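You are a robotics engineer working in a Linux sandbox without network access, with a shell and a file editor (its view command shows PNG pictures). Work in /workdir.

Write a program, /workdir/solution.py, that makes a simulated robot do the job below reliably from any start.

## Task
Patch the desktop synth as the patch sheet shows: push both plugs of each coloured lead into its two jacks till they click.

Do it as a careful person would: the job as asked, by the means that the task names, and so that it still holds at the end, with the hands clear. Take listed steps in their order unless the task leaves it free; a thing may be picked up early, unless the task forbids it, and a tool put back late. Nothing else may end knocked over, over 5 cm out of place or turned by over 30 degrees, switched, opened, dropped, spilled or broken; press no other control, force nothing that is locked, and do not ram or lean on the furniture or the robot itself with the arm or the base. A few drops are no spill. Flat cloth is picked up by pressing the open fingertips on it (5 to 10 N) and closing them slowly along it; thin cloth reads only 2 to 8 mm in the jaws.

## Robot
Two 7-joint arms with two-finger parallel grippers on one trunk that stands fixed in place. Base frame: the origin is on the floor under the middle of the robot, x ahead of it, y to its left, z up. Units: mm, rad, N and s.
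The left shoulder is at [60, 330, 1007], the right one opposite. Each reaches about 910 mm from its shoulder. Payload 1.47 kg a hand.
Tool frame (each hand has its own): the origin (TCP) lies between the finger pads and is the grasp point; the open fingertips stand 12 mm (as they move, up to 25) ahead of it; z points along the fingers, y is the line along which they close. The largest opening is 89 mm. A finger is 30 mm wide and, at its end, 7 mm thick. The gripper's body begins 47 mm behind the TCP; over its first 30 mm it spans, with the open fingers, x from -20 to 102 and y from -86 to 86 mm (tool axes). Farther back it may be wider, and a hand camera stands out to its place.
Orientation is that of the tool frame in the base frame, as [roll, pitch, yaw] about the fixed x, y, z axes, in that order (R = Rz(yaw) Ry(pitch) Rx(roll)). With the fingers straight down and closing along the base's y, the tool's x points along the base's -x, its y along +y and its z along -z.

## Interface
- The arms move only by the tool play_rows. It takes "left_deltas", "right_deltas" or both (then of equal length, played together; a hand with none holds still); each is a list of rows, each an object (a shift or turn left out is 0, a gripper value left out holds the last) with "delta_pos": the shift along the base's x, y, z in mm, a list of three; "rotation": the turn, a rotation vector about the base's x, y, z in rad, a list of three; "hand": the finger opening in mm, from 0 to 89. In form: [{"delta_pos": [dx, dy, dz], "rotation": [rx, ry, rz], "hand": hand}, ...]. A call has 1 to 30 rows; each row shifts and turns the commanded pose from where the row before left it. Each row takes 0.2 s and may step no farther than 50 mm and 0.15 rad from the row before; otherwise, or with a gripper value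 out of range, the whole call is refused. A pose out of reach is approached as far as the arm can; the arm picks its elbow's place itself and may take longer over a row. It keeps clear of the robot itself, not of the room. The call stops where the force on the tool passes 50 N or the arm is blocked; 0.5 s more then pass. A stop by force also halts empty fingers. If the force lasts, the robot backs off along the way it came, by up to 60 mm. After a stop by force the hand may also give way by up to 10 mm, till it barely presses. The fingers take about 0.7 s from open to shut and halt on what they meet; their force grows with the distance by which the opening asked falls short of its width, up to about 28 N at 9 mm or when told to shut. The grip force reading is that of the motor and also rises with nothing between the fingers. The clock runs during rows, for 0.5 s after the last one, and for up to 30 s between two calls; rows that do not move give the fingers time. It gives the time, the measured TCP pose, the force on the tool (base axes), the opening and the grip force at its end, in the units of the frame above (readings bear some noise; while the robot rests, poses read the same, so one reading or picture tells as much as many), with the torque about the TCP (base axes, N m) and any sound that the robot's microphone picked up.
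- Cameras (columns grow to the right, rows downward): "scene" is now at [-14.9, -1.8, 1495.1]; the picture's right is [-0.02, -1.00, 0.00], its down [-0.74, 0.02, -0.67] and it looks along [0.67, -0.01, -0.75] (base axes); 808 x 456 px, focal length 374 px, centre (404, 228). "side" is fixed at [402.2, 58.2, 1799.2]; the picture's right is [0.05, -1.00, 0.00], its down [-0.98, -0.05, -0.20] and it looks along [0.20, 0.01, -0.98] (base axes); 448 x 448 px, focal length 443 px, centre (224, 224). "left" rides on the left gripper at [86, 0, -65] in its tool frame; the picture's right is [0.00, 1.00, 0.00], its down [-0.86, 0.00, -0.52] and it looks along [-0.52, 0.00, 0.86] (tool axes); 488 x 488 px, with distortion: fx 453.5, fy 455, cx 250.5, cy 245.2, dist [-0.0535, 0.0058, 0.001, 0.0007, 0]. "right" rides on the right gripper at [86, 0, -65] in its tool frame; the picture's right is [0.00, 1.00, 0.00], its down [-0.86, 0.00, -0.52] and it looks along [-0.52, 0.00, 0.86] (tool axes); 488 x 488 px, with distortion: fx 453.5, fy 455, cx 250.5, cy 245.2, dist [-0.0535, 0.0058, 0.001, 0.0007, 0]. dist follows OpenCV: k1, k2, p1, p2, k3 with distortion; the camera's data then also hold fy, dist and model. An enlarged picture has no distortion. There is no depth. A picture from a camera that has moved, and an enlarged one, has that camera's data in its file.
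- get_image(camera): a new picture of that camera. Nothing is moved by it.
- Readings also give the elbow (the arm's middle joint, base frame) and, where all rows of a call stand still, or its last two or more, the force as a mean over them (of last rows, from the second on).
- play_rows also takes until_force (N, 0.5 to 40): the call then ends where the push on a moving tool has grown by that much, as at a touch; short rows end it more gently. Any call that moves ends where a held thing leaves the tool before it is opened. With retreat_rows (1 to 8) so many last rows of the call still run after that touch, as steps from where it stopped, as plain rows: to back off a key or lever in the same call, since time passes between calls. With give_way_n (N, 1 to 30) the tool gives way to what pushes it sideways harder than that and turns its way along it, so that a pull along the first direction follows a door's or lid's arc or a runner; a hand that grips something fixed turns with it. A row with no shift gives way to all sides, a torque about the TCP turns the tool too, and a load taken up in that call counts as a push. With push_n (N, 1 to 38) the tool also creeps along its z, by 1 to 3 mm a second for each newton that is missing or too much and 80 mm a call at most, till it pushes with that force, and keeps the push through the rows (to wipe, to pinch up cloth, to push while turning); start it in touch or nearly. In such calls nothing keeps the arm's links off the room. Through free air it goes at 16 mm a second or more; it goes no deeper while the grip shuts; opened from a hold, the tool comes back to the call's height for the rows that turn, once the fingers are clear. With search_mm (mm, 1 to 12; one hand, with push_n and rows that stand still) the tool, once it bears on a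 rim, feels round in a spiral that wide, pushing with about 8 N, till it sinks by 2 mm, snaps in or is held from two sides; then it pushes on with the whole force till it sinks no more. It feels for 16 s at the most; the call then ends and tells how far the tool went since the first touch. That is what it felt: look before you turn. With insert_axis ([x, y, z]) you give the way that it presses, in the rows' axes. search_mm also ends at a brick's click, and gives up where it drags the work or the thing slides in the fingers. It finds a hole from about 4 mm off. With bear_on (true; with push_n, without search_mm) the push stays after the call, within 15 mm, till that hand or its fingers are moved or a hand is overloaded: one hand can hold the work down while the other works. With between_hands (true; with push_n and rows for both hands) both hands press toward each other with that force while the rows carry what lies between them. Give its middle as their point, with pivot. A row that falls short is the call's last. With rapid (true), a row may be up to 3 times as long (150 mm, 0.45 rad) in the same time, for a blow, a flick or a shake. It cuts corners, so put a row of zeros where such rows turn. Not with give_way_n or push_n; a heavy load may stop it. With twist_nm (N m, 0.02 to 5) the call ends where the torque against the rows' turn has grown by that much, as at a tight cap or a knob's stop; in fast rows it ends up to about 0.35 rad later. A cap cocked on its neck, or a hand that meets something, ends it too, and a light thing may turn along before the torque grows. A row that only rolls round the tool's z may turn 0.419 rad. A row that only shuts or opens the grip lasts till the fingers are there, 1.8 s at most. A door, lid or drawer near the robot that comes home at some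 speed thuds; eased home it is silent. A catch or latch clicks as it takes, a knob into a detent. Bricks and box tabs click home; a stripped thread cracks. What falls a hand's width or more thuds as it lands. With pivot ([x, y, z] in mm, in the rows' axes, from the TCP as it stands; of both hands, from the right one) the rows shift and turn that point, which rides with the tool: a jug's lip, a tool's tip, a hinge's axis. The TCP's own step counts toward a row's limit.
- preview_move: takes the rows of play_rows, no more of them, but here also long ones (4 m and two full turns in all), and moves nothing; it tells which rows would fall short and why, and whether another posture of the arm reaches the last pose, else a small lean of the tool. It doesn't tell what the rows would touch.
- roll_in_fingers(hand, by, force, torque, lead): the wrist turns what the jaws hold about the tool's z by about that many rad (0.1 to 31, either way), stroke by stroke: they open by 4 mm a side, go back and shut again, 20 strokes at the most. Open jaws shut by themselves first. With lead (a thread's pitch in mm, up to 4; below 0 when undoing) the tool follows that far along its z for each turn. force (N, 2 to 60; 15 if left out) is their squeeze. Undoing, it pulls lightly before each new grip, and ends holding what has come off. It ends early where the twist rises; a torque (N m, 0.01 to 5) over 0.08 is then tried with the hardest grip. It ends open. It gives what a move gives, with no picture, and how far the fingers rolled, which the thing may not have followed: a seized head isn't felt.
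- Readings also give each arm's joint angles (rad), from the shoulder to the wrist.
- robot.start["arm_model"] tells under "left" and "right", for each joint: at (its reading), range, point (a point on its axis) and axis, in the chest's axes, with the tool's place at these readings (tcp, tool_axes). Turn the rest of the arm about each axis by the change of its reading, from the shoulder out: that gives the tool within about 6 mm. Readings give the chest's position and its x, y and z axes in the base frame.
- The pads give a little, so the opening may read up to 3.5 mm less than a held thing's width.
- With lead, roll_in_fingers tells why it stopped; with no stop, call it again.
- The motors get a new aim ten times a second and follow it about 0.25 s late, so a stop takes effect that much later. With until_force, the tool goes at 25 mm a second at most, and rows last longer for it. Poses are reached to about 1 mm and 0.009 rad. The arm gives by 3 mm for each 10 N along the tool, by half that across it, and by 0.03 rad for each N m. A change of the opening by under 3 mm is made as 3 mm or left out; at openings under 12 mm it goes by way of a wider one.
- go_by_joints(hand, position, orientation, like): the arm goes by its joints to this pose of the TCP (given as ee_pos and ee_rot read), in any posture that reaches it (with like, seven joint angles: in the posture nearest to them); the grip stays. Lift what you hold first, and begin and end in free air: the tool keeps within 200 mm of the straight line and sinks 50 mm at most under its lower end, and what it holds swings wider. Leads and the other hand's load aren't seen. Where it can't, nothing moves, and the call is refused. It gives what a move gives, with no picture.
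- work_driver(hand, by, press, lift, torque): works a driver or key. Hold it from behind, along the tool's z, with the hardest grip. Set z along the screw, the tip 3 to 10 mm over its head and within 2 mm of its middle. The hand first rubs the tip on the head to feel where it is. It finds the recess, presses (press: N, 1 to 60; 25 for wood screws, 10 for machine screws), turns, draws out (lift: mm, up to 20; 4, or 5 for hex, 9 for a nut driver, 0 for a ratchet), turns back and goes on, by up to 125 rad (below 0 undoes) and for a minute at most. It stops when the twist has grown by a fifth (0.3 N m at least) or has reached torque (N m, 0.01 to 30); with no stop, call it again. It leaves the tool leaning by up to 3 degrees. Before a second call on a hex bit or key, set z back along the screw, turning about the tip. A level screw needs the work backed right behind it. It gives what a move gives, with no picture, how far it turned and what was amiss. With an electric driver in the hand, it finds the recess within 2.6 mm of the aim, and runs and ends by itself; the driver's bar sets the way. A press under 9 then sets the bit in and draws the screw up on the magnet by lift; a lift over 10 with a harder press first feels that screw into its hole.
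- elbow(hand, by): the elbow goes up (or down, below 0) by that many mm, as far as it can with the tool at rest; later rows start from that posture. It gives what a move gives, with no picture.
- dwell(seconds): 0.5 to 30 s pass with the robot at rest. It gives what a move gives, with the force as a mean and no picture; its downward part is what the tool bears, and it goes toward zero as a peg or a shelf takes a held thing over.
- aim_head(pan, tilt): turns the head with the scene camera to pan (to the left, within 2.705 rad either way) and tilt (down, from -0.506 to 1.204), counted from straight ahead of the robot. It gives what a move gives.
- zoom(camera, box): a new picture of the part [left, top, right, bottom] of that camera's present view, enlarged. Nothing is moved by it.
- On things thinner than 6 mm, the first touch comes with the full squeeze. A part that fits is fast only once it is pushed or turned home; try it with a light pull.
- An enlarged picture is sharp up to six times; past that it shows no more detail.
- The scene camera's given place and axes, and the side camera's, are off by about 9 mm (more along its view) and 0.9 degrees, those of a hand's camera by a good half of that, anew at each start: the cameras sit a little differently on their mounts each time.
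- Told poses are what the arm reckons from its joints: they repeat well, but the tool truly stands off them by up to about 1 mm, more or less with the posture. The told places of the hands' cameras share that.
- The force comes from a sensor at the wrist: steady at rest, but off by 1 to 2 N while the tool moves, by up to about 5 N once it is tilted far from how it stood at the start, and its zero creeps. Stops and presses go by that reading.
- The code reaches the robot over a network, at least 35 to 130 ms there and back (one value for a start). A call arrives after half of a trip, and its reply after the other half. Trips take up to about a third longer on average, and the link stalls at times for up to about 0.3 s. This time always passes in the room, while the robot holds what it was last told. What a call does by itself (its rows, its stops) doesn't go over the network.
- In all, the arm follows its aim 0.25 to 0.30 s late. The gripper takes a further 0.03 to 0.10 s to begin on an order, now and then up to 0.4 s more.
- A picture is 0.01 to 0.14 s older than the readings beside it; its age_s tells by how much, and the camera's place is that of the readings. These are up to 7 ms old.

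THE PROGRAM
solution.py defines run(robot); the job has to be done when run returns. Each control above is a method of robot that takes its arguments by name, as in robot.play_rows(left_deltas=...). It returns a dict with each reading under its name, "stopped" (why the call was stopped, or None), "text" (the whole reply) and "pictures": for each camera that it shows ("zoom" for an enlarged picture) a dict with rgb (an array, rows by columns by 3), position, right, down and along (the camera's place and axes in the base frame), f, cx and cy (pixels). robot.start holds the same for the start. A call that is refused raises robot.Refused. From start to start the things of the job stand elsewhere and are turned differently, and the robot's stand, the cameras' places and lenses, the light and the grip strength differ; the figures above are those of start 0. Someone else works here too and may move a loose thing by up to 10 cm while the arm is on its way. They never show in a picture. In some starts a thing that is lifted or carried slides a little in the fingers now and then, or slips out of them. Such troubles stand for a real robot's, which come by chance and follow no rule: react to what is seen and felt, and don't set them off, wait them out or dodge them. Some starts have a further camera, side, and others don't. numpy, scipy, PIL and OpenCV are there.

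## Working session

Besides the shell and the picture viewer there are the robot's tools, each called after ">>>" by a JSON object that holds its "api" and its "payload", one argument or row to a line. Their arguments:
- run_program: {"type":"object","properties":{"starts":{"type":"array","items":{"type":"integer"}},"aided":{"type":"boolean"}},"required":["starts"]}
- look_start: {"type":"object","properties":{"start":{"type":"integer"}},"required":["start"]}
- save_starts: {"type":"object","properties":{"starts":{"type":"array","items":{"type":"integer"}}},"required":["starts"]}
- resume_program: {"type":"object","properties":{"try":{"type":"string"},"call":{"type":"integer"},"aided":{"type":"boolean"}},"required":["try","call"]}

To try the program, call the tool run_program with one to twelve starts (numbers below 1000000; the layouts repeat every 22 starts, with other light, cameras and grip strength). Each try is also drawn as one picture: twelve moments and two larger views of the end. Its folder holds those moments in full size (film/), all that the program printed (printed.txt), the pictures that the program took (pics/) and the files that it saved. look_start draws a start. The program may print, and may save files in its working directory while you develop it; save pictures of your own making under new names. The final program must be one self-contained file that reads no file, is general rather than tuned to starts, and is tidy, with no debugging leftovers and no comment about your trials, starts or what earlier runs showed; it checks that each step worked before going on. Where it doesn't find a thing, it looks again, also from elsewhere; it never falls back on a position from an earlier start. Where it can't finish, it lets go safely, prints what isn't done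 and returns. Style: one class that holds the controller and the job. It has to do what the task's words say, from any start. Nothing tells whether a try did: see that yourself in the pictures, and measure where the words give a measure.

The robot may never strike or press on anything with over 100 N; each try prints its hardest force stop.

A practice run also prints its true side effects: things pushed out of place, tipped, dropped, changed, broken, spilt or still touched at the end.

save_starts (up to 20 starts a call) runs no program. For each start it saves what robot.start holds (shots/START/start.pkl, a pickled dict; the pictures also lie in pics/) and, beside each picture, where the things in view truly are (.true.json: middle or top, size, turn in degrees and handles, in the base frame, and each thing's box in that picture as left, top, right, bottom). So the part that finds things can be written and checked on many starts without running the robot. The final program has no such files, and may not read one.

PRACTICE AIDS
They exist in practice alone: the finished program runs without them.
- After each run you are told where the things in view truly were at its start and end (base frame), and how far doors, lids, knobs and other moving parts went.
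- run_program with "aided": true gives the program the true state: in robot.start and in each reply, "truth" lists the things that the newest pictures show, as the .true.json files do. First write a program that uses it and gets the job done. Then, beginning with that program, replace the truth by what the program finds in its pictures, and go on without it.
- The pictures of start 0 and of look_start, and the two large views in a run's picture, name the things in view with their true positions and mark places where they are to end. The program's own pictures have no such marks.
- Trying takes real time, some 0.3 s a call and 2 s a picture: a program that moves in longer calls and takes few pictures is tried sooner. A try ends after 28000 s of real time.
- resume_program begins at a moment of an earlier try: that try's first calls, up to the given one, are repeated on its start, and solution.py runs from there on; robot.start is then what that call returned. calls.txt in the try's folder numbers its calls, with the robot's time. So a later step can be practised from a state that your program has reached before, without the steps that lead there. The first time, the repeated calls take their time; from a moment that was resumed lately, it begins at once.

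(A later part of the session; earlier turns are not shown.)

```bash
cd /workdir; ls; wc -l src/*.py; cat build.sh; cat src/a_head.py
```

```text
__pycache__
base.py
base2.py
base3.py
build.sh
colstat.py
dev.py
e1.py
e2.py
e3.py
e4.py
e5.py
e6.py
ed.py
exp.py
geo.py
hov.py
jack.py
kin.py
masks.py
mkexp.py
mont.py
pics
plug.py
pr.py
runs
s.sh
shots
solution.py
src
start0
t.py
v
z.sh
  117 src/a_head.py
  167 src/b_see.py
  150 src/c_plug.py
  387 src/d_arm.py
  125 src/e_plan.py
  305 src/f_act.py
  122 src/g_job.py
   10 src/y_dbg.py
   12 src/z_run.py
 1395 total
#!/bin/bash
# dev build keeps the #dbg lines; "final" strips them
cd /workdir
if [ "$1" = final ]; then cat src/*.py | grep -v '#dbg$' > solution.py; else cat src/*.py > solution.py; fi
python3 -m py_compile solution.py
"""Patches the desktop synth as its patch sheet shows."""
import itertools
from collections import namedtuple

import cv2
import numpy as np
from scipy.optimize import least_squares
from scipy.spatial.distance import cdist
from scipy.spatial.transform import Rotation

UP = np.array([0.0, 0.0, 1.0])
HANDS = ("left", "right")

# Hue range (degrees) and range of saturation of each lead.
COLOURS = {
    "red": (-9, 10, 0.66, 1.01), "orange": (14, 40, 0.66, 1.01), "yellow": (42, 68, 0.48, 1.01),
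    "green": (100, 160, 0.33, 1.01), "blue": (198, 238, 0.45, 1.01), "purple": (250, 294, 0.38, 1.01),
    "pink": (-54, -3, 0.22, 0.66),
}

# The synth in its own axes (mm): right, away and up from the middle of its front row.
PITCH, ROW_GAP, SYNTH_HEIGHT = 42.0, 50.0, 58.0
JACKS = np.array([[(k % 8 - 3.5) * PITCH, k // 8 * ROW_GAP, 0.0] for k in range(16)])

# A plug (mm). Its place is its shoulder, where the pin leaves the barrel; its axis points along the pin.
RADIUS, BARREL, CONE, PIN = 7.0, 30.0, 10.0, 30.0
Plug = namedtuple("Plug", "shoulder axis")

# The hand in its own axes (mm).
FINGER_TIP, FINGER_HALF, OPEN, AJAR = 25.0, 15.0, 89.0, 24.0
CAMERA_EYE = np.array([86.0, 0.0, -65.0])
CAMERA_AXES = np.column_stack([[0, 1, 0], [-0.8567, 0, -0.5158], [-0.5158, 0, 0.8567]])

# A way to take a plug: the tool's pose, the side it comes from, the plug in the tool's axes and the opening.
Grasp = namedtuple("Grasp", "position rotation side held opening")
POOR = 6.0  # grasps that cost this much are a last resort


def unit(v):
    v = np.asarray(v, float)
    return v / np.linalg.norm(v, axis=-1, keepdims=True)


def frame(z, x):
    """The rotation with this z axis and its x axis as near to x as can be."""
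    z = unit(z)
    x = unit(x - z * np.dot(x, z))
    return np.column_stack([x, np.cross(z, x), z])


def turn(vector):
    return cv2.Rodrigues(np.asarray(vector, float))[0]


def turn_between(start, end):
    return Rotation.from_matrix(end @ start.T).as_rotvec()


def heading(angle):
    return np.array([np.cos(angle), np.sin(angle), 0.0])


def synth_axes(yaw):
    return np.column_stack([heading(yaw - np.pi / 2), heading(yaw), UP])


def project(view, points):
    """Pixels and depths of points in a picture."""
    local = (np.asarray(points, float) - view["eye"]) @ view["axes"]
    depth = np.maximum(local[..., 2], 1e-3)
    x, y = local[..., 0] / depth, local[..., 1] / depth
    k1, k2, p1, p2, k3 = view["dist"]
    r2 = np.minimum(x * x + y * y, 2.0)
    gain = 1 + r2 * (k1 + r2 * (k2 + r2 * k3))
    x, y = x * gain + 2 * p1 * x * y + p2 * (r2 + 2 * x * x), y * gain + p1 * (r2 + 2 * y * y) + 2 * p2 * x * y
    return np.stack([view["cx"] + view["f"] * x, view["cy"] + view["fy"] * y], -1), depth


def sample(image, pixels, outside=0.0):
    """The values of a one-channel image at an array of pixels."""
    flat = np.clip(pixels, -1e4, 1e4).astype(np.float32).reshape(-1, 2)
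    padded = np.resize(flat, (-(-len(flat) // 512), 512, 2))
    values = cv2.remap(image, padded, None, cv2.INTER_LINEAR, borderValue=outside)
    return values.ravel()[:len(flat)].reshape(pixels.shape[:-1])


def plane_grid(origin, axes, across, along, step):
    a, b = np.meshgrid(np.arange(across[0], across[1] + step / 2, step), np.arange(along[0], along[1] + step / 2, step))
    return origin + a[..., None] * axes[:, 0] + b[..., None] * axes[:, 1]


class Setback(Exception):
    """A step did not work out and has to be tried anew."""


class Patcher:
    """Drives the robot and does the job: each lead goes to its front jack first, then to its back jack."""

    def __init__(self, robot):
        self.robot = robot
        self.state = robot.start
        self.models = robot.start["arm_model"]
        self.pan = robot.start["head pan, tilt"][0]
        self.aim = {hand: self.pose(hand) for hand in HANDS}
        self.mounts = {hand: np.zeros(6) for hand in HANDS}
        self.hull = self.tool_hull()
        self.hand = None          # the arm at work; the other one is parked
        self.held = None          # the plug in its fingers, in the tool's axes
        self.synth = None         # [x, y, z, yaw] of the synth's front row
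        self.synth_by_hand = {}   # the same as each arm measures it
        self.free_width = (-300.0, 300.0)
        self.patch = {}
        self.loose = {}           # for each colour its loose plugs as last seen
        self.missed = []          # where the fingers lately failed to take a plug
        self.seated = set()
        self.heard = ""
```

```bash
cd /workdir; cat src/b_see.py
```

```text
    # ---- pictures ----

    @staticmethod
    def develop(picture):
        """A picture's camera data with its grey, hue, saturation and value, free of colour cast."""
        rgb = cv2.GaussianBlur(np.asarray(picture["rgb"], np.float32), (0, 0), 0.7) + 1
        top = rgb.max(2)
        neutral = rgb[(rgb.min(2) > 0.72 * top) & (top > 30) & (top < 235)]
        if len(neutral) > 500:
            rgb /= np.median(neutral / neutral.mean(1, keepdims=True), 0)
        hue, saturation, value = cv2.split(cv2.cvtColor(rgb, cv2.COLOR_RGB2HSV))
        axes = np.column_stack([picture["right"], picture["down"], picture["along"]])
        return {"grey": rgb.mean(2), "hue": (hue + 60) % 360 - 60, "saturation": saturation, "value": value,
                "rgb": picture["rgb"],  #dbg
                "eye": np.array(picture["position"], float), "axes": axes, "f": picture["f"],
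                "fy": picture.get("fy", picture["f"]), "cx": picture["cx"], "cy": picture["cy"],
                "dist": picture.get("dist", np.zeros(5))}

    @staticmethod
    def remounted(view, mount):
        """The view with its camera shifted and turned on its mount."""
        return dict(view, eye=view["eye"] + view["axes"] @ mount[:3], axes=view["axes"] @ turn(mount[3:]))

    @staticmethod
    def mask(view, colour):
        if colour not in view:
            low, high, least, most = COLOURS[colour]
            hue, saturation = view["hue"], view["saturation"]
            chroma = saturation * view["value"] * ((hue > low) & (hue < high))
            core = chroma * ((saturation > least) & (saturation < most) & (chroma > 7))
            peak = cv2.dilate(cv2.morphologyEx(core, cv2.MORPH_OPEN, np.ones((2, 2))), np.ones((5, 5)))
            found = (peak > 0) & (chroma > 0.45 * peak)
            view[colour] = cv2.morphologyEx(found.astype(np.float32), cv2.MORPH_CLOSE, np.ones((3, 3)))
        return view[colour]

    # ---- finding the synth ----

    @staticmethod
    def panel_pattern(step):
        """How the synth's top looks from above: light panel, dark strip, knobs, jacks and rim."""
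        u, v, _ = np.moveaxis(plane_grid(np.zeros(3), np.eye(3), (-192, 192), (-48, 132), step), -1, 0)
        column = (u % PITCH) - PITCH / 2
        light = (abs(u) < 180) & (v > -35) & ~((abs(u) < 171) & (v > 23) & (v < 64.5))
        light &= (abs(u) > 168) | ((np.hypot(column, v - 108) > 10) & (np.hypot(column, v) > 6))
        return cv2.GaussianBlur(light.astype(np.float32), (0, 0), 0.8)

    def match_panel(self, view, centre, span, heights, yaws, step):
        """The best fit (score, [x, y, z, yaw]) of the panel's pattern within span of centre."""
        pattern = self.panel_pattern(step)
        shade = cv2.GaussianBlur(np.sqrt(view["grey"]), (0, 0), 0.3 * step * view["f"] / project(view, centre)[1])
        best = (-1.0, None)
        for height in heights:
            sight = centre - view["eye"]
            middle = view["eye"] + sight * (height - view["eye"][2]) / sight[2]
            for yaw in yaws:
                grid = plane_grid(middle, synth_axes(yaw), (-192 - span, 192 + span), (-48 - span, 132 + span), step)
                flat = sample(shade, project(view, grid)[0], float(shade.mean()))
                _, score, _, (column, row) = cv2.minMaxLoc(cv2.matchTemplate(flat, pattern, cv2.TM_CCOEFF_NORMED))
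                if score > best[0]:
                    best = (score, np.append(grid[row, column] + synth_axes(yaw) @ [192, 48, 0], yaw))
        return best

    def find_panel(self, view):
        """The synth's pose anywhere in a wide view, at desk height and facing the robot."""
        along = view["axes"][:, 2]
        centre = view["eye"] + along * (800 - view["eye"][2]) / along[2]
        yaws = np.arctan2(along[1], along[0]) + np.radians(np.arange(-40, 41, 4))
        return self.match_panel(view, centre, 360, (740, 790, 840), yaws, 4.0)

    def refine_panel(self, view, pose, rise):
        yaws = pose[3] + np.radians(np.arange(-3, 3.1, 0.75))
        return self.match_panel(view, pose[:3], 45, pose[2] + rise * np.linspace(-1, 1, 9), yaws, 1.5)

    @staticmethod
    def ring_pattern(row, step):
        radius, shades = ((9, [0, 0.7, 1, 0.3, 1]), (6, [0, 0.7, 0.05, 0.1, 0.05]))[row]
        half = int(radius / step)
        fine = np.arange(-half * 4 - 1.5, half * 4 + 2) * step / 4
        ring = np.float32(shades)[np.digitize(np.hypot(*np.meshgrid(fine, fine)), [3.8, 4.4, 5.6, 7.7])]
        return cv2.GaussianBlur(cv2.resize(ring, (2 * half + 1,) * 2, interpolation=cv2.INTER_AREA), (0, 0), 1.0)

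    def find_jacks(self, view, pose, span=16.0, step=0.4):
        """The numbers of the empty jacks in view and their places in the panel's plane."""
        axes = synth_axes(pose[3])
        grid = plane_grid(pose[:3], axes, (-190, 190), (-40, 90), step)
        flat = sample(view["grey"], project(view, grid)[0])
        flat += np.random.default_rng(0).normal(0, 1, flat.shape).astype(np.float32)
        scores = []
        for row in (0, 1):
            ring = self.ring_pattern(row, step)
            scores.append(np.pad(cv2.matchTemplate(flat, ring, cv2.TM_CCOEFF_NORMED), len(ring) // 2))
        cells = np.rint((JACKS[:, 1::-1] + [40, 190]) / step).astype(int)
        reach = int(span / step)
        votes = [np.clip(cv2.dilate(score, np.ones((9, 9))) - 0.4, 0, 1) for score in scores]
        total = cv2.blur(sum(votes[k // 8][r - reach:r + reach + 1, c - reach:c + reach + 1]
                             for k, (r, c) in enumerate(cells)), (5, 5))
        cells += np.array(np.unravel_index(total.argmax(), total.shape)) - reach
        numbers, places = [], []
        for k, (r, c) in enumerate(cells):
            near = scores[k // 8][r - 9:r + 10, c - 9:c + 10]
            i, j = np.unravel_index(near.argmax(), near.shape)
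            if near[i, j] > 0.63 and 0 < i < 18 and 0 < j < 18:
                peak = [0.5 * (a - b) / (a - 2 * m + b - 1e-9) for a, m, b in (near[i, j - 1:j + 2], near[i - 1:i + 2, j])]
                numbers.append(k)
                places.append(grid[r + i - 9, c + j - 9] + axes[:, :2] @ peak * step)
        return numbers, np.reshape(places, (-1, 3))

    def adjust(self, sightings, pose, mount):
        """The synth's pose and the camera's mount that fit the jacks' pixels in several views best."""
        def misfit(x):
            jacks = x[:3] + JACKS @ synth_axes(x[3]).T
            errors = [project(self.remounted(view, x[4:]), jacks[numbers])[0] - pixels
                      for view, numbers, pixels in sightings]
            return np.concatenate([np.concatenate(errors).ravel(), x[4:7] / 6, x[7:] / 0.012])

        scale = [1, 1, 1, 0.003, 1, 1, 1, 0.003, 0.003, 0.003]
        fit = least_squares(misfit, np.append(pose, mount), x_scale=scale, loss="soft_l1")
        return fit.x[:4], fit.x[4:], np.median(abs(fit.fun))

    # ---- reading the sheet ----

    def read_sheet(self, view, pose):
        """For each colour its front and its back jack, or None if the drawing is not clear."""
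        right, away, _ = synth_axes(pose[3]).T
        grid = plane_grid(pose[:3] + 200 * away, np.column_stack([right, unit(UP + 0.2 * away)]), (-300, 300), (40, 380), 0.5)
        pixels = project(view, grid)[0]
        grey = cv2.GaussianBlur(sample(view["grey"], pixels), (0, 0), 1.5)
        hub = cv2.morphologyEx(grey, cv2.MORPH_BLACKHAT, cv2.getStructuringElement(cv2.MORPH_ELLIPSE, (21, 21)))
        u, v = np.meshgrid(np.arange(-28, 29) / 2, np.arange(-28, 29) / 2)
        radius = np.hypot(u, v)
        zones = [radius < 1.6, (radius > 4) & (radius < 6.5), (radius > 11.5) & (radius < 14)]
        middle, band, beyond = (np.float32(zone) / zone.sum() for zone in zones)
        rings = {}
        for colour in COLOURS:
            value = sample(self.mask(view, colour) * view["value"], pixels)
            cover = cv2.filter2D(np.float32(value > 0), -1, band - beyond)
            dip = 1 - cv2.filter2D(value, -1, middle) / (cv2.filter2D(value, -1, band) + 1)
            score = np.where(cover > 0.65, cover * dip, 0)
            spots = []
            for _ in range(2):
                _, best, _, spot = cv2.minMaxLoc(score)
                cv2.circle(score, spot, 40, 0, -1)
                spots += [spot] * (best > 0.25)
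            if len(spots) == 2:
                rings[colour] = sorted(spots, key=lambda spot: spot[1])
        if len(rings) < len(COLOURS):
            return None
        rows = np.array(list(rings.values()), float).transpose(1, 0, 2)
        columns = []
        for row in rows:
            offsets = row[:, 0] - row[:, 0].min()
            steps = offsets / np.median(np.diff(np.sort(offsets)))
            order = np.argsort(steps)
            gaps = np.diff(steps[order])
            if abs(gaps - np.rint(gaps)).max() > 0.3 or gaps.min() < 0.5:
                return None
            column = np.zeros(len(row), int)
            column[order[1:]] = np.cumsum(np.rint(gaps))
            if column.max() == 6:
                pace = (row[order[-1]] - row[order[0]]) / 6
                spare = sample(hub, np.array([row[order[0]] - pace, row[order[-1]] + pace]))
                column += int(spare[0] > spare[1])
            columns.append(column)
        if np.max(columns) > 7:
            return None
        return {colour: (int(front), 8 + int(back)) for colour, front, back in zip(rings, *columns)}
```

```bash
cd /workdir; cat src/c_plug.py
```

```text
    # ---- finding plugs ----

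    def likeness(self, view, colour, centres, axes):
        """How well barrels with these middles and axes match the coloured shape in a view, up to 1."""
        pixel, depth = project(view, centres)
        sight = unit(centres - view["eye"])
        flat = project(view, centres + axes)[0] - pixel + 1e-6
        along = unit(flat)
        across = along[..., ::-1] * [1, -1]
        cosine = abs((sight * axes).sum(-1))[..., None]
        sine = np.sqrt(1 - np.minimum(cosine, 1) ** 2)
        # Probes: weight, length seen from the side, length seen end on, fixed length, sideways offset.
        probes = np.array([(1, 15 * t, 5 * t, -2 * t, w) for t in (-1, -0.5, 0, 0.5, 1) for w in (-5, 0, 5)]
                          + [(-1, 15 * t, 0, 0, w) for t in (-1, -0.5, 0, 0.5, 1) for w in (-9.5, 9.5)]
                          + [(-1, 15, 5, 2.5, w) for w in (-5, 5)] + [(-1, -15, -2.5, -3, w) for w in (-6.5, 6.5)]
                          + [(-2, 15, 7, gap, 0) for gap in (2.5, 7, 13)]
                          + [(2, -15, -7, -2.5, 0), (2, -24, -3, -2, 0), (1, -30, -3, -2, 0)])
        weight, side, end, fixed, offset = probes.T
        spots = (sine * side + cosine * end + fixed)[..., None] * along[..., None, :] + offset[:, None] * across[..., None, :]
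        scale = view["f"] / depth * np.sqrt(np.linalg.norm(centres - view["eye"], axis=-1) / depth)
        seen = sample(self.mask(view, colour), pixel[..., None, :] + spots * scale[..., None, None])
        return seen @ weight / weight[weight > 0].sum()

    def guess_plugs(self, views, colour, points, directions):
        """Rough (score, plug) pairs, best first, with barrels at some of the points."""
        thickness = np.full(len(points), RADIUS)
        for view in views:
            pixels, depth = project(view, points)
            inner = cv2.distanceTransform(self.mask(view, colour).astype(np.uint8), cv2.DIST_L2, 3)
            girth = sample(inner, pixels) * depth / view["f"]
            thickness = np.minimum(thickness, np.where(girth > 11, 0, girth))
        order = np.argsort(-thickness)[:np.count_nonzero(thickness > 3.2)]
        seeds = []
        while len(order) and len(seeds) < 60:
            seeds.append(points[order[0]])
            order = order[np.linalg.norm(points[order] - seeds[-1], axis=1) > 5.5]
        guesses = []
        for seed in seeds:
            centres = seed + np.array([-3.0, 0, 3])[:, None, None] * directions
            axes = np.broadcast_to(directions, centres.shape)
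            scores = np.mean([self.likeness(view, colour, centres, axes) for view in views], 0)
            best = np.unravel_index(scores.argmax(), scores.shape)
            guesses.append((scores[best], Plug(centres[best] + axes[best] * BARREL / 2, axes[best])))
        return self.distinct(guesses, 0.4)

    @staticmethod
    def spine(plug, start=-BARREL - CONE, end=PIN):
        """Points along a plug's axis."""
        return plug.shoulder + np.arange(start, end + 0.1, 2.5)[:, None] * plug.axis

    def distinct(self, guesses, least):
        """The guesses that score at least that and do not run through a better one."""
        kept = []
        for score, plug in sorted(guesses, key=lambda guess: -guess[0]):
            body = self.spine(plug, -BARREL, 0)
            if score > least and all(cdist(body, self.spine(other, end=0)).min() > 9 for _, other in kept):
                kept.append((score, plug))
        return kept

    @staticmethod
    def outline(eye, plug):
        """Points on the edge of a plug's coloured part as seen from eye, and the way outward at each."""
        shoulder, axis = plug
        height = (eye - shoulder) @ axis
        toward = eye - shoulder - axis * height
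        distance = np.linalg.norm(toward) + 1e-6
        toward = toward / distance
        side = np.cross(axis, toward)
        points, normals = [], []
        flanks = [(s, RADIUS) for s in np.linspace(2 - BARREL, -2, 7)] + [(-BARREL - 4.5, 3.7), (-BARREL - 7.5, 3.3)]
        for station, radius in flanks:
            lean = min(radius / distance, 1)
            for sign in (-1, 1):
                points.append((station, radius * lean, sign * radius * np.sqrt(1 - lean ** 2)))
                normals.append((0, 0, sign))
        for station, out, offsets in ((0, 1, (4.2, 5, 5.8)), (-BARREL, -1, (5.3, 6))):
            rim = -1 if (height - station) * out > 0 else 1
            for offset in offsets + tuple(-o for o in offsets):
                depth = np.sqrt(RADIUS ** 2 - offset ** 2)
                slant = abs(height - station) / distance * offset / depth
                points.append((station, rim * depth, offset))
                normals.append(unit([out * np.hypot(height - station, distance) / distance, 0, slant * 0.7]))
        basis = np.array([axis, toward, side])
        return shoulder + np.array(points) @ basis, np.array(normals) @ basis

    def edges(self, view, colour, plug, reach):
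        """Where the colour ends near each point of the outline: pixels, outward ways and weights."""
        points, normals = self.outline(view["eye"], plug)
        pixels, depth = project(view, points)
        scale = view["f"] / depth.mean()
        out = unit(project(view, points + normals)[0] - pixels + 1e-9)
        steps = np.linspace(-reach - 1, reach + 1, 33)
        widths = np.linspace(-0.4, 0.4, 3)
        spots = steps[:, None, None] * out[:, None, None] + widths[:, None] * (out[:, ::-1] * [1, -1])[:, None, None]
        spots = pixels[:, None, None] + spots * scale
        inside = sample(self.mask(view, colour), spots).mean(2)
        chroma = sample(view["saturation"] * view["value"], spots).mean(2)
        gain = np.cumsum(inside - 0.5, 1)
        rough = gain.argmax(1)
        weight = np.clip((gain.max(1) * 2 - gain[:, -1]) / 4 - 3, 0, 1) * (rough > 2) * (rough < 30)
        fall = np.maximum(-np.gradient(chroma, axis=1), 0) ** 2
        fall *= abs(steps - steps[rough, None]) < max(1.6 / scale, 0.5)
        found = (fall @ steps + 1e-3 * steps[rough]) / (fall.sum(1) + 1e-3)
        return pixels + out * found[:, None] * scale, out / scale, weight

    def fit_plug(self, views, colour, plug, prior=None):
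        """The plug moved until its outline lies on the colour's edges in all views."""
        for reach in (3.5, 2.5, 1.5, 1.0):
            marks = [self.edges(view, colour, plug, reach) for view in views]
            middle, start = plug.shoulder - plug.axis * BARREL / 2, plug.axis
            sideways = frame(start, np.array([0.31, 0.53, 0.79]))[:, :2]

            def moved(x):
                axis = unit(start + sideways @ x[3:] / BARREL)
                return Plug(middle + x[:3] + axis * BARREL / 2, axis)

            def misfit(x):
                errors = [x * 0.15] + ([prior(moved(x))] if prior else [])
                for view, (pixels, out, weight) in zip(views, marks):
                    off = ((project(view, self.outline(view["eye"], moved(x))[0])[0] - pixels) * out).sum(1) / (0.15 * reach)
                    errors.append(weight * off / (1 + off * off) ** 0.25)
                return np.concatenate(errors)

            x = np.zeros(5)
            for _ in range(3):
                error = misfit(x)
                slopes = np.array([misfit(x + d) - error for d in np.eye(5) * 1e-3]).T / 1e-3
                x -= 0.8 * np.linalg.lstsq(slopes, error, rcond=None)[0]
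            plug = moved(x)
        middle = plug.shoulder - plug.axis * BARREL / 2
        return np.mean([self.likeness(view, colour, middle, plug.axis) for view in views]), plug

    def find_plugs(self, views, colour, centre, span, table):
        """The (score, plug) pairs of one colour round centre, in any attitude, best first."""
        across, heights = np.arange(-span, span + 1, 3.0), np.arange(table + 7, table + 140, 3.0)
        points = np.stack(np.meshgrid(centre[0] + across, centre[1] + across, heights), -1).reshape(-1, 3)
        rise = np.linspace(-1, 1, 260)
        angle = np.arange(len(rise)) * np.pi * (3 - np.sqrt(5))
        directions = np.column_stack([np.cos(angle) * np.sqrt(1 - rise ** 2), np.sin(angle) * np.sqrt(1 - rise ** 2), rise])
        guesses = self.guess_plugs(views, colour, points, directions)[:5]
        fits = [self.fit_resting(views, colour, plug, table) for _, plug in guesses]
        return self.distinct([(score, plug) for score, plug in fits if self.spine(plug)[:, 2].min() > table - 3], 0.6)

    def fit_resting(self, views, colour, plug, table):
        """As fit_plug, knowing that a barrel that touches the table all along lies level."""
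        score, plug = self.fit_plug(views, colour, plug)
        if (plug.shoulder - plug.axis * BARREL / 2)[2] < table + RADIUS + 2 and abs(plug.axis[2]) < 0.2:
            return self.fit_plug(views, colour, plug, lambda level: level.axis[2:] * 600)
        return score, plug
```

```bash
cd /workdir; cat src/d_arm.py
```

```text
    # ---- the arm's kinematics and the room it has ----

    def forward(self, hand, joints):
        """The tool's position and rotation and the joints' points and axes at these angles."""
        model = self.models[hand]
        rotation, shift, points, axes = np.eye(3), np.array(self.state["chest position"], float), [], []
        for point, axis, angle in zip(np.array(model["point"]), unit(model["axis"]), joints - np.array(model["at"])):
            points.append(rotation @ point + shift)
            axes.append(rotation @ axis)
            rotation = rotation @ turn(axis * angle)
            shift = points[-1] - rotation @ point
        return rotation @ model["tcp"] + shift, rotation @ model["tool_axes"], np.array(points), np.array(axes)

    def shoulder(self, hand):
        return np.add(self.state["chest position"], self.models[hand]["point"][0])

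    def posture(self, hand, position, rotation):
        """Elbow-up joint angles for a tool pose, well within their ranges, or None."""
        low, high = np.array(self.models[hand]["range"]).T + [[0.27], [-0.27]]
        low[3], high[3] = 0.72, 2.9
        wrist = position - rotation[:, 2] * 247 - self.shoulder(hand)
        if np.linalg.norm(wrist) > 720:
            return None
        bearing = np.arctan2(wrist[1], wrist[0])
        pitch = np.arctan2(rotation[:, 2] @ heading(bearing), -rotation[2, 2])
        joints = np.array([bearing * self.models[hand]["axis"][0][2], 0.5, 0, 1.5, 0, 1.0 - pitch, 0])
        _, rest, _, axes = self.forward(hand, joints)
        joints[6] = np.arctan2(np.cross(rest[:, 0], rotation[:, 0]) @ axes[6], rest[:, 0] @ rotation[:, 0])
        for _ in range(40):
            joints = np.clip(joints, low, high)
            now, turned, points, axes = self.forward(hand, joints)
            error = np.append((position - now) / 300, turn_between(turned, rotation))
            if np.linalg.norm(error) < 2e-3:
                return joints if abs(joints[2]) < 0.9 else None
            slopes = np.vstack([np.cross(axes, now - points).T / 300, axes.T])
            weights = np.array([1, 1, 0.25, 1, 1, 1, 1]) * np.where((joints <= low) | (joints >= high), 0.05, 1)
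            change = weights * (slopes.T @ np.linalg.solve((slopes * weights) @ slopes.T + 1e-3 * np.eye(6), error))
            joints = joints + change * min(1, 0.3 / abs(change).max())
        return None

    @staticmethod
    def tool_hull():
        """Points on the hand with its fingers ajar; the first eight are the corners of the fingertips."""
        inner = AJAR / 2
        slices = [(FINGER_TIP, 15, inner + 7), (17, 15, inner + 13), (5, 15, inner + 13), (-10, 15, inner + 14),
                  (-22, 13, inner + 19), (-33, 12, 48), (-45, 12, 65), (-60, 12, 62), (-47, 20, 45), (-60, 25, 52),
                  (-80, 31, 52), (-110, 38, 52), (-150, 38, 46), (-175, 36, 52)]
        points = [(x, y, FINGER_TIP) for x in (-15, 15) for y in (-inner - 7, -inner, inner, inner + 7)]
        for z, half, width in slices[1:]:
            points += [(x, y, z) for x in (-half, half) for y in np.linspace(-width, width, 2 + int(width // 6))
                       if abs(y) >= inner or z < -20]
        points += [(x, y, z) for x, z in ((79, -81), (99, -68), (113, -90), (93, -102)) for y in (-14, 0, 14)]
        points += [(45 * np.cos(a), 45 * np.sin(a), z) for a in np.arange(8) * np.pi / 4 for z in (-210, -250)]
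        return np.array(points, float)

    def place(self, local):
        """Base-frame position of a point given in the synth's axes."""
        return self.synth[:3] + np.asarray(local, float) @ synth_axes(self.synth[3]).T

    def local(self, points):
        return (points - self.synth[:3]) @ synth_axes(self.synth[3])

    @property
    def table(self):
        return self.synth[2] - SYNTH_HEIGHT

    def clearances(self, points, cords=False):
        """Each point's distance from the table, the synth, its plugs, the sheet and what may flank the table.

        With cords, the room that the loops of patched leads may take counts too.
        """
        far = 2000
        left, right = self.free_width
        blocks = [(-196, 196, -37, 135, 2), (-162, 162, 91, 117, 21), (-260, 260, 150, far, 400),
                  (-far, left, -260, far, 85), (right, far, -260, far, 85)]
        for u, v, _ in JACKS[sorted(self.seated)]:
            blocks += [(u - 8, u + 8, v - 8, v + 8, 31), (u - 4, u + 4, v - 4, v + 4, 40)]
            blocks += [(u - 30, u + 30, v - 15, v + 30, 75)] * cords
        u0, u1, v0, v1, top = np.array(blocks, float).T
        u, v, w = np.moveaxis(self.local(points)[..., None], -2, 0)
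        gaps = np.stack([np.maximum(u0 - u, u - u1), np.maximum(v0 - v, v - v1), w - top])
        distance = np.linalg.norm(np.maximum(gaps, 0), axis=0) + np.minimum(gaps.max(0), 0)
        return np.minimum(distance.min(-1), w[..., 0] + SYNTH_HEIGHT)

    def room(self, position, rotation, cords=False):
        """The hand's clearance at a pose."""
        return self.clearances(position + self.hull @ rotation.T, cords).min()

    def wrist_room(self, hand, joints):
        _, _, points, axes = self.forward(hand, joints)
        return self.clearances(points[5] + np.outer([-25, 0, 25], axes[5])).min() - 42

    def reaches(self, hand, position, rotation):
        joints = self.posture(hand, position, rotation)
        return joints is not None and self.wrist_room(hand, joints) > 4

    # ---- moving ----

    def pose(self, hand):
        rotation = Rotation.from_euler("xyz", self.state[hand + "_ee_rot"]).as_matrix()
        return np.array(self.state[hand + "_ee_pos"], float), rotation

    def joints(self, hand):
        return np.array(self.state[hand + "_joint angles"], float)

    def force(self):
        return np.array(self.state[self.hand + "_wrist_force"], float)

    def width(self):
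        return self.state[self.hand + "_width"]

    def play(self, path, step=40.0, opening=None, hand=None, **options):
        """Moves through (position, rotation) poses; True if nothing stopped the hand on the way."""
        hand = hand or self.hand
        (position, rotation), rows = self.aim[hand], []
        for goal, turned in path:
            shift, spin = goal - position, turn_between(rotation, turned)
            count = int(max(1, np.ceil(np.linalg.norm(shift) / step), np.ceil(np.linalg.norm(spin) / 0.12)))
            rows += [{"delta_pos": (shift / count).tolist(), "rotation": (spin / count).tolist()} for _ in range(count)]
            position, rotation = goal, turned
        if opening is not None:
            rows[0]["hand"] = opening
        self.heard = ""
        for first in range(0, len(rows), 30):
            self.state = self.robot.play_rows(**{hand + "_deltas": rows[first:first + 30]}, **options)
            self.heard += "".join(line for line in self.state["text"].splitlines() if line.startswith("heard"))
            self.trace(hand, position, len(rows), options)  #dbg
            if self.state["stopped"] or "out of reach" in self.state["text"]:
                self.aim[hand] = self.pose(hand)
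                return False
        self.aim[hand] = position, rotation
        return True

    def move(self, position, rotation=None, **options):
        return self.play([(position, self.aim[self.hand][1] if rotation is None else rotation)], **options)

    def shift(self, offset, **options):
        return self.move(self.aim[self.hand][0] + offset, **options)

    def grip(self, opening):
        self.state = self.robot.play_rows(**{self.hand + "_deltas": [{"hand": opening}]})

    def between(self, hand, first, last):
        """The tool poses on the way from one set of joint angles to another."""
        count = 3 + int(abs(last - first).max() / 0.15)
        return [self.forward(hand, first + (last - first) * t)[:2] for t in np.linspace(0, 1, count)]

    def swing(self, hand, position, rotation, joints):
        """Goes to a pose by the joints, or by rows along the same way where that is refused."""
        orientation = Rotation.from_matrix(rotation).as_euler("xyz").tolist()
        try:
            self.state = self.robot.go_by_joints(hand=hand, position=position.tolist(), orientation=orientation,
                                                 like=joints.tolist())
            self.trace(hand, position, 0, "joints")  #dbg
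        except self.robot.Refused:
            self.log("REFUSED", self.joints(hand), joints)  #dbg
            self.play(self.between(hand, self.joints(hand), joints)[1:-1] + [(position, rotation)], hand=hand)
        if self.state["stopped"] or np.linalg.norm(self.pose(hand)[0] - position) > 8:
            self.aim[hand] = self.pose(hand)
            raise Setback(f"the {hand} arm was stopped on its way")
        self.aim[hand] = position, rotation

    def within_reach(self, position, rotation):
        """The position, drawn toward the shoulder or away from it as far as the arm needs."""
        inward = unit((self.shoulder(self.hand) - position) * [1, 1, 0])
        for back in (0, 10, 20, 35, 50, 70, -20, -40, -70):
            if self.posture(self.hand, position + inward * back, rotation) is not None:
                return position + inward * back
        return position

    def way(self, position, rotation):
        """The (room, end, joints) of the best swing from here to a pose or to above it."""
        ways = [(-np.inf, None, None)]
        for lift in (0, 40, 80, 130, 190):
            end = self.within_reach(position + UP * lift, rotation)
            joints = self.posture(self.hand, end, rotation)
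            if joints is not None:
                poses = self.between(self.hand, self.joints(self.hand), joints)
                ways.append((min(self.room(*pose, cords=True) for pose in poses), end, joints))
                if ways[-1][0] > 25:
                    break
        return max(ways, key=lambda way: way[0])

    def travel(self, position, rotation, opening=None):
        """Takes the empty hand to a pose in free air, over whatever lies between."""
        room, end, joints = self.way(position, rotation)
        for _ in range(4):
            here, turned = self.aim[self.hand]
            higher = self.within_reach(here + UP * 45, turned)
            if room > 25 or self.posture(self.hand, higher, turned) is None:
                break
            self.move(higher)
            room, end, joints = self.way(position, rotation)
        if room < 10:
            self.log("via parking", room)  #dbg
            hub = self.parking(self.hand)
            leave, above, posture = self.way(*hub)
            if leave > -15:
                self.swing(self.hand, above, hub[1], posture)
                room, end, joints = self.way(position, rotation)
        if room < -5:
            raise Setback("there is no free way for the arm")
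        self.swing(self.hand, end, rotation, joints)
        if (opening is not None and abs(opening - self.width()) > 3) or np.linalg.norm(end - position) > 1:
            if not self.play([(position, rotation)] * 3, opening=opening):
                raise Setback("the hand was stopped on its way down")

    def parking(self, hand):
        bearing = self.pan + (0.6 if hand == "left" else -0.6)
        position = self.shoulder(hand) + heading(bearing) * 370 + UP * 90
        return position, frame(-UP, heading(bearing))

    def use(self, hand):
        """Makes this the arm at work (None for neither) and parks the other one."""
        if self.hand not in (None, hand):
            self.travel(*self.parking(self.hand))
        self.hand = hand
        if hand is not None:
            if hand not in self.synth_by_hand:
                self.calibrate()
            self.synth = self.synth_by_hand[hand]

    # ---- looking ----

    def picture(self):
        """A picture from the working hand's camera."""
        picture = self.robot.get_image(camera=self.hand)["pictures"][self.hand]
        return self.remounted(self.develop(picture), self.mounts[self.hand])

    def head_picture(self, points=None):
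        """A picture from the head camera, enlarged to these points if there are any."""
        view = self.develop(self.robot.get_image(camera="scene")["pictures"]["scene"])
        if points is None:
            return view
        pixels, size = project(view, points)[0], np.array(view["grey"].shape[::-1])
        corner = np.clip(pixels.min(0), 0, size - 40)
        box = np.append(corner, np.clip(pixels.max(0), corner + 40, size))
        return self.develop(self.robot.zoom(camera="scene", box=box.astype(int).tolist())["pictures"]["zoom"])

    def viewpoint(self, hand, target, distance, ahead, aside, twist=0.0):
        """A reachable tool pose from which the camera sees target, slanted by these angles (degrees)."""
        reach = target - self.shoulder(hand)
        bearing = np.arctan2(reach[1], reach[0]) + np.radians(twist)
        for more, farther in ((0, 0), (12, 0), (0, 50), (12, 50), (24, 30), (24, 90), (36, 90), (-15, 60)):
            slant = np.radians([ahead + more, aside])
            along = unit(-UP + np.tan(slant[0]) * heading(bearing) + np.tan(slant[1]) * heading(bearing + np.pi / 2))
            rotation = frame(along, heading(bearing - np.pi / 2)) @ CAMERA_AXES.T
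            rotation = frame(rotation[:, 2], rotation[:, 0])
            position = target - along * (distance + farther) - rotation @ CAMERA_EYE
            if self.room(position, rotation, cords=True) > 35 and self.reaches(hand, position, rotation):
                return position, rotation
        return None

    def look(self, target, distance, ahead, aside, twist=0.0):
        pose = self.viewpoint(self.hand, target, distance, ahead, aside, twist)
        if pose is None:
            return None
        self.travel(*pose, opening=OPEN)
        return self.picture()

    def calibrate(self):
        """Measures the synth's pose with the working arm, and its camera's mount along with that."""
        hand = self.hand
        for ahead in (25, 10, 40):
            view = self.look(self.place([0, 35, 0]), 420, ahead, 0)
            score, pose = self.refine_panel(view, self.synth, 32) if view else (0, None)
            if score > 0.6:
                break
        else:
            raise Setback(f"the {hand} camera does not see the synth")
        self.synth, sightings = pose, []
        stations = [None, (0, 280, 20, 0, 0), (-70, 230, 15, 15, 30), (-60, 210, 43, 0, 0), (60, 210, 43, 0, 0),
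                    (70, 230, 15, -15, -30), (0, 240, 30, -20, 0), (0, 240, 30, 20, 0), (0, 300, 35, 0, 0)]
        for station in stations:
            view = view if station is None else self.look(self.place([station[0], 20, 0]), *station[1:])
            numbers, places = self.find_jacks(view, self.synth) if view else ([], None)
            if len(numbers) < 3:
                continue
            plain = dict(view, axes=view["axes"] @ turn(self.mounts[hand][3:]).T)
            plain["eye"] = view["eye"] - plain["axes"] @ self.mounts[hand][:3]
            sightings.append((plain, numbers, project(view, places)[0]))
            pose, mount, misfit = self.adjust(sightings, self.synth, self.mounts[hand])
            self.log("jacks", len(numbers), pose, mount, misfit)  #dbg
            if len(sightings) > 1:
                self.synth, self.mounts[hand] = pose, mount
            if len(sightings) >= 6:
                break
        if len(sightings) < 3 or misfit > 1.5:
            raise Setback(f"the {hand} camera does not make out the jacks")
        self.synth_by_hand[hand] = self.synth

    def follow_synth(self):
        """Looks whether the synth has been moved; the jacks that are seen empty."""
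        view = self.look(self.place([0, 35, 0]), 400, 20, 0)
        if view is None:
            return []
        x, y, z, yaw = pose = self.synth
        stayed = self.match_panel(view, pose[:3], 3, [z], [yaw], 3.0)[0]
        score, rough = self.match_panel(view, pose[:3], 120, [z], yaw + np.radians(np.arange(-30, 31, 2)), 3.0)
        if score > max(0.55, stayed + 0.08):
            pose = self.refine_panel(view, rough, 0)[1]
        numbers, places = self.find_jacks(view, pose)
        empty = np.array([k not in self.seated for k in numbers], bool)

        def misfit(change):
            jacks = pose[:3] + np.append(change[:2], 0) + JACKS[numbers] @ synth_axes(pose[3] + change[2] / 150).T
            return np.append((jacks - places)[empty, :2].ravel(), change * [0.05, 0.05, 0.2])

        change = least_squares(misfit, np.zeros(3), loss="soft_l1", f_scale=0.4).x
        change = pose + [change[0], change[1], 0, change[2] / 150] - self.synth
        self.log("follow", round(stayed, 2), round(score, 2), numbers, change * [1, 1, 1, 150])  #dbg
        if np.linalg.norm(change * [1, 1, 0, 150]) > 0.9:
            self.synth_by_hand = {hand: known + change for hand, known in self.synth_by_hand.items()}
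            self.synth = self.synth_by_hand[self.hand]
        return numbers

    def find_synth(self):
        """Finds the synth with the head camera, turning the head if need be."""
        tilt = self.state["head pan, tilt"][1]
        for offset in (0, 0.3, -0.3, 0.7, -0.7):
            if offset:
                self.state = self.robot.aim_head(pan=self.pan + offset, tilt=tilt)
            score, pose = self.find_panel(self.head_picture())
            if score > 0.6:
                self.synth = pose
                close = self.head_picture(self.place([(u, v, 0) for u in (-260, 260) for v in (-90, 190)]))
                score, self.synth = self.refine_panel(close, pose, 40)
                self.log("synth", score, self.synth)  #dbg
                if score > 0.7:
                    return
        raise Setback("the synth was not found")

    def find_patch(self):
        """Reads the sheet with the head camera, or else with a hand's."""
        patch = self.read_sheet(self.head_picture(self.place([(u, 200, w) for u in (-260, 260) for w in (20, 340)])), self.synth)
        for aside in (0, 70, -70):
            if patch is None:
                self.use(self.nearer_hand(self.synth[:3]))
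                sight = unit(self.place([0, 200, 170]) - self.place([aside, -150, 330]))
                rotation = frame(sight, synth_axes(self.synth[3])[:, 0]) @ CAMERA_AXES.T
                self.travel(self.place([aside, -150, 330]) - rotation @ CAMERA_EYE, frame(rotation[:, 2], rotation[:, 0]), OPEN)
                patch = self.read_sheet(self.picture(), self.synth)
        if patch is None:
            raise Setback("the patch sheet could not be read")
        self.patch = patch
        self.log("patch", patch)  #dbg

    def survey(self):
        """Notes roughly where the plugs lie, as far as the head camera sees them; the colours in the order to take them.

        Leads in front of the synth come first, but not from under the plugs of another one.
        """
        height = RADIUS - SYNTH_HEIGHT
        view = self.head_picture(self.place([(u, v, height) for u in (-470, 470) for v in (-220, 220)]))
        points = plane_grid(self.place([0, 0, height]), synth_axes(self.synth[3]), (-460, 460), (-230, 210), 2.0).reshape(-1, 3)
        box = self.place([(u, v, w) for u in (-200, 200) for v in (-37, 140) for w in (4, -SYNTH_HEIGHT)])
        hidden = np.zeros(view["grey"].shape, np.float32)
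        cv2.fillConvexPoly(hidden, cv2.convexHull(project(view, box)[0].astype(np.int32)), 1)
        points = points[sample(hidden, project(view, points)[0]) < 0.5]
        directions = np.array([heading(angle) for angle in np.arange(36) * np.pi / 18])
        for colour in COLOURS:
            guesses = self.guess_plugs([view], colour, points, directions)
            self.loose[colour] = [plug for score, plug in guesses if score > 0.72][:2]
            self.log("survey", colour, [(round(float(s), 2), self.local(p.shoulder).round()) for s, p in guesses[:4]])  #dbg
            plugs = self.loose[colour]
            if len(plugs) == 2 and np.linalg.norm(plugs[0].shoulder - plugs[1].shoulder) < 90:
                self.widen(plugs)
        cords = {colour: points[sample(self.mask(view, colour), project(view, points)[0]) > 0.5] for colour in COLOURS}

        def rank(colour):
            others = [self.spine(plug) for name, plugs in self.loose.items() if name != colour for plug in plugs]
            pinned = len(cords[colour]) and any(cdist(other, cords[colour]).min() < 4 for other in others)
            places = [self.local(plug.shoulder) for plug in self.loose[colour]]
            return np.mean([v + abs(u) / 3 for u, v, _ in places] or [500]) + 120 * pinned

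        self.log("ranks", {colour: round(rank(colour)) for colour in COLOURS})  #dbg
        return sorted(COLOURS, key=rank)

    def widen(self, plugs):
        """Where plugs lie, the table is free of furniture."""
        across = [self.local(plug.shoulder - plug.axis * BARREL / 2)[0] for plug in plugs]
        self.free_width = (min([self.free_width[0]] + [u - 48 for u in across]),
                           max([self.free_width[1]] + [u + 48 for u in across]))

    def nearer_hand(self, point):
        return min(HANDS, key=lambda hand: np.linalg.norm(point - self.shoulder(hand)))
```

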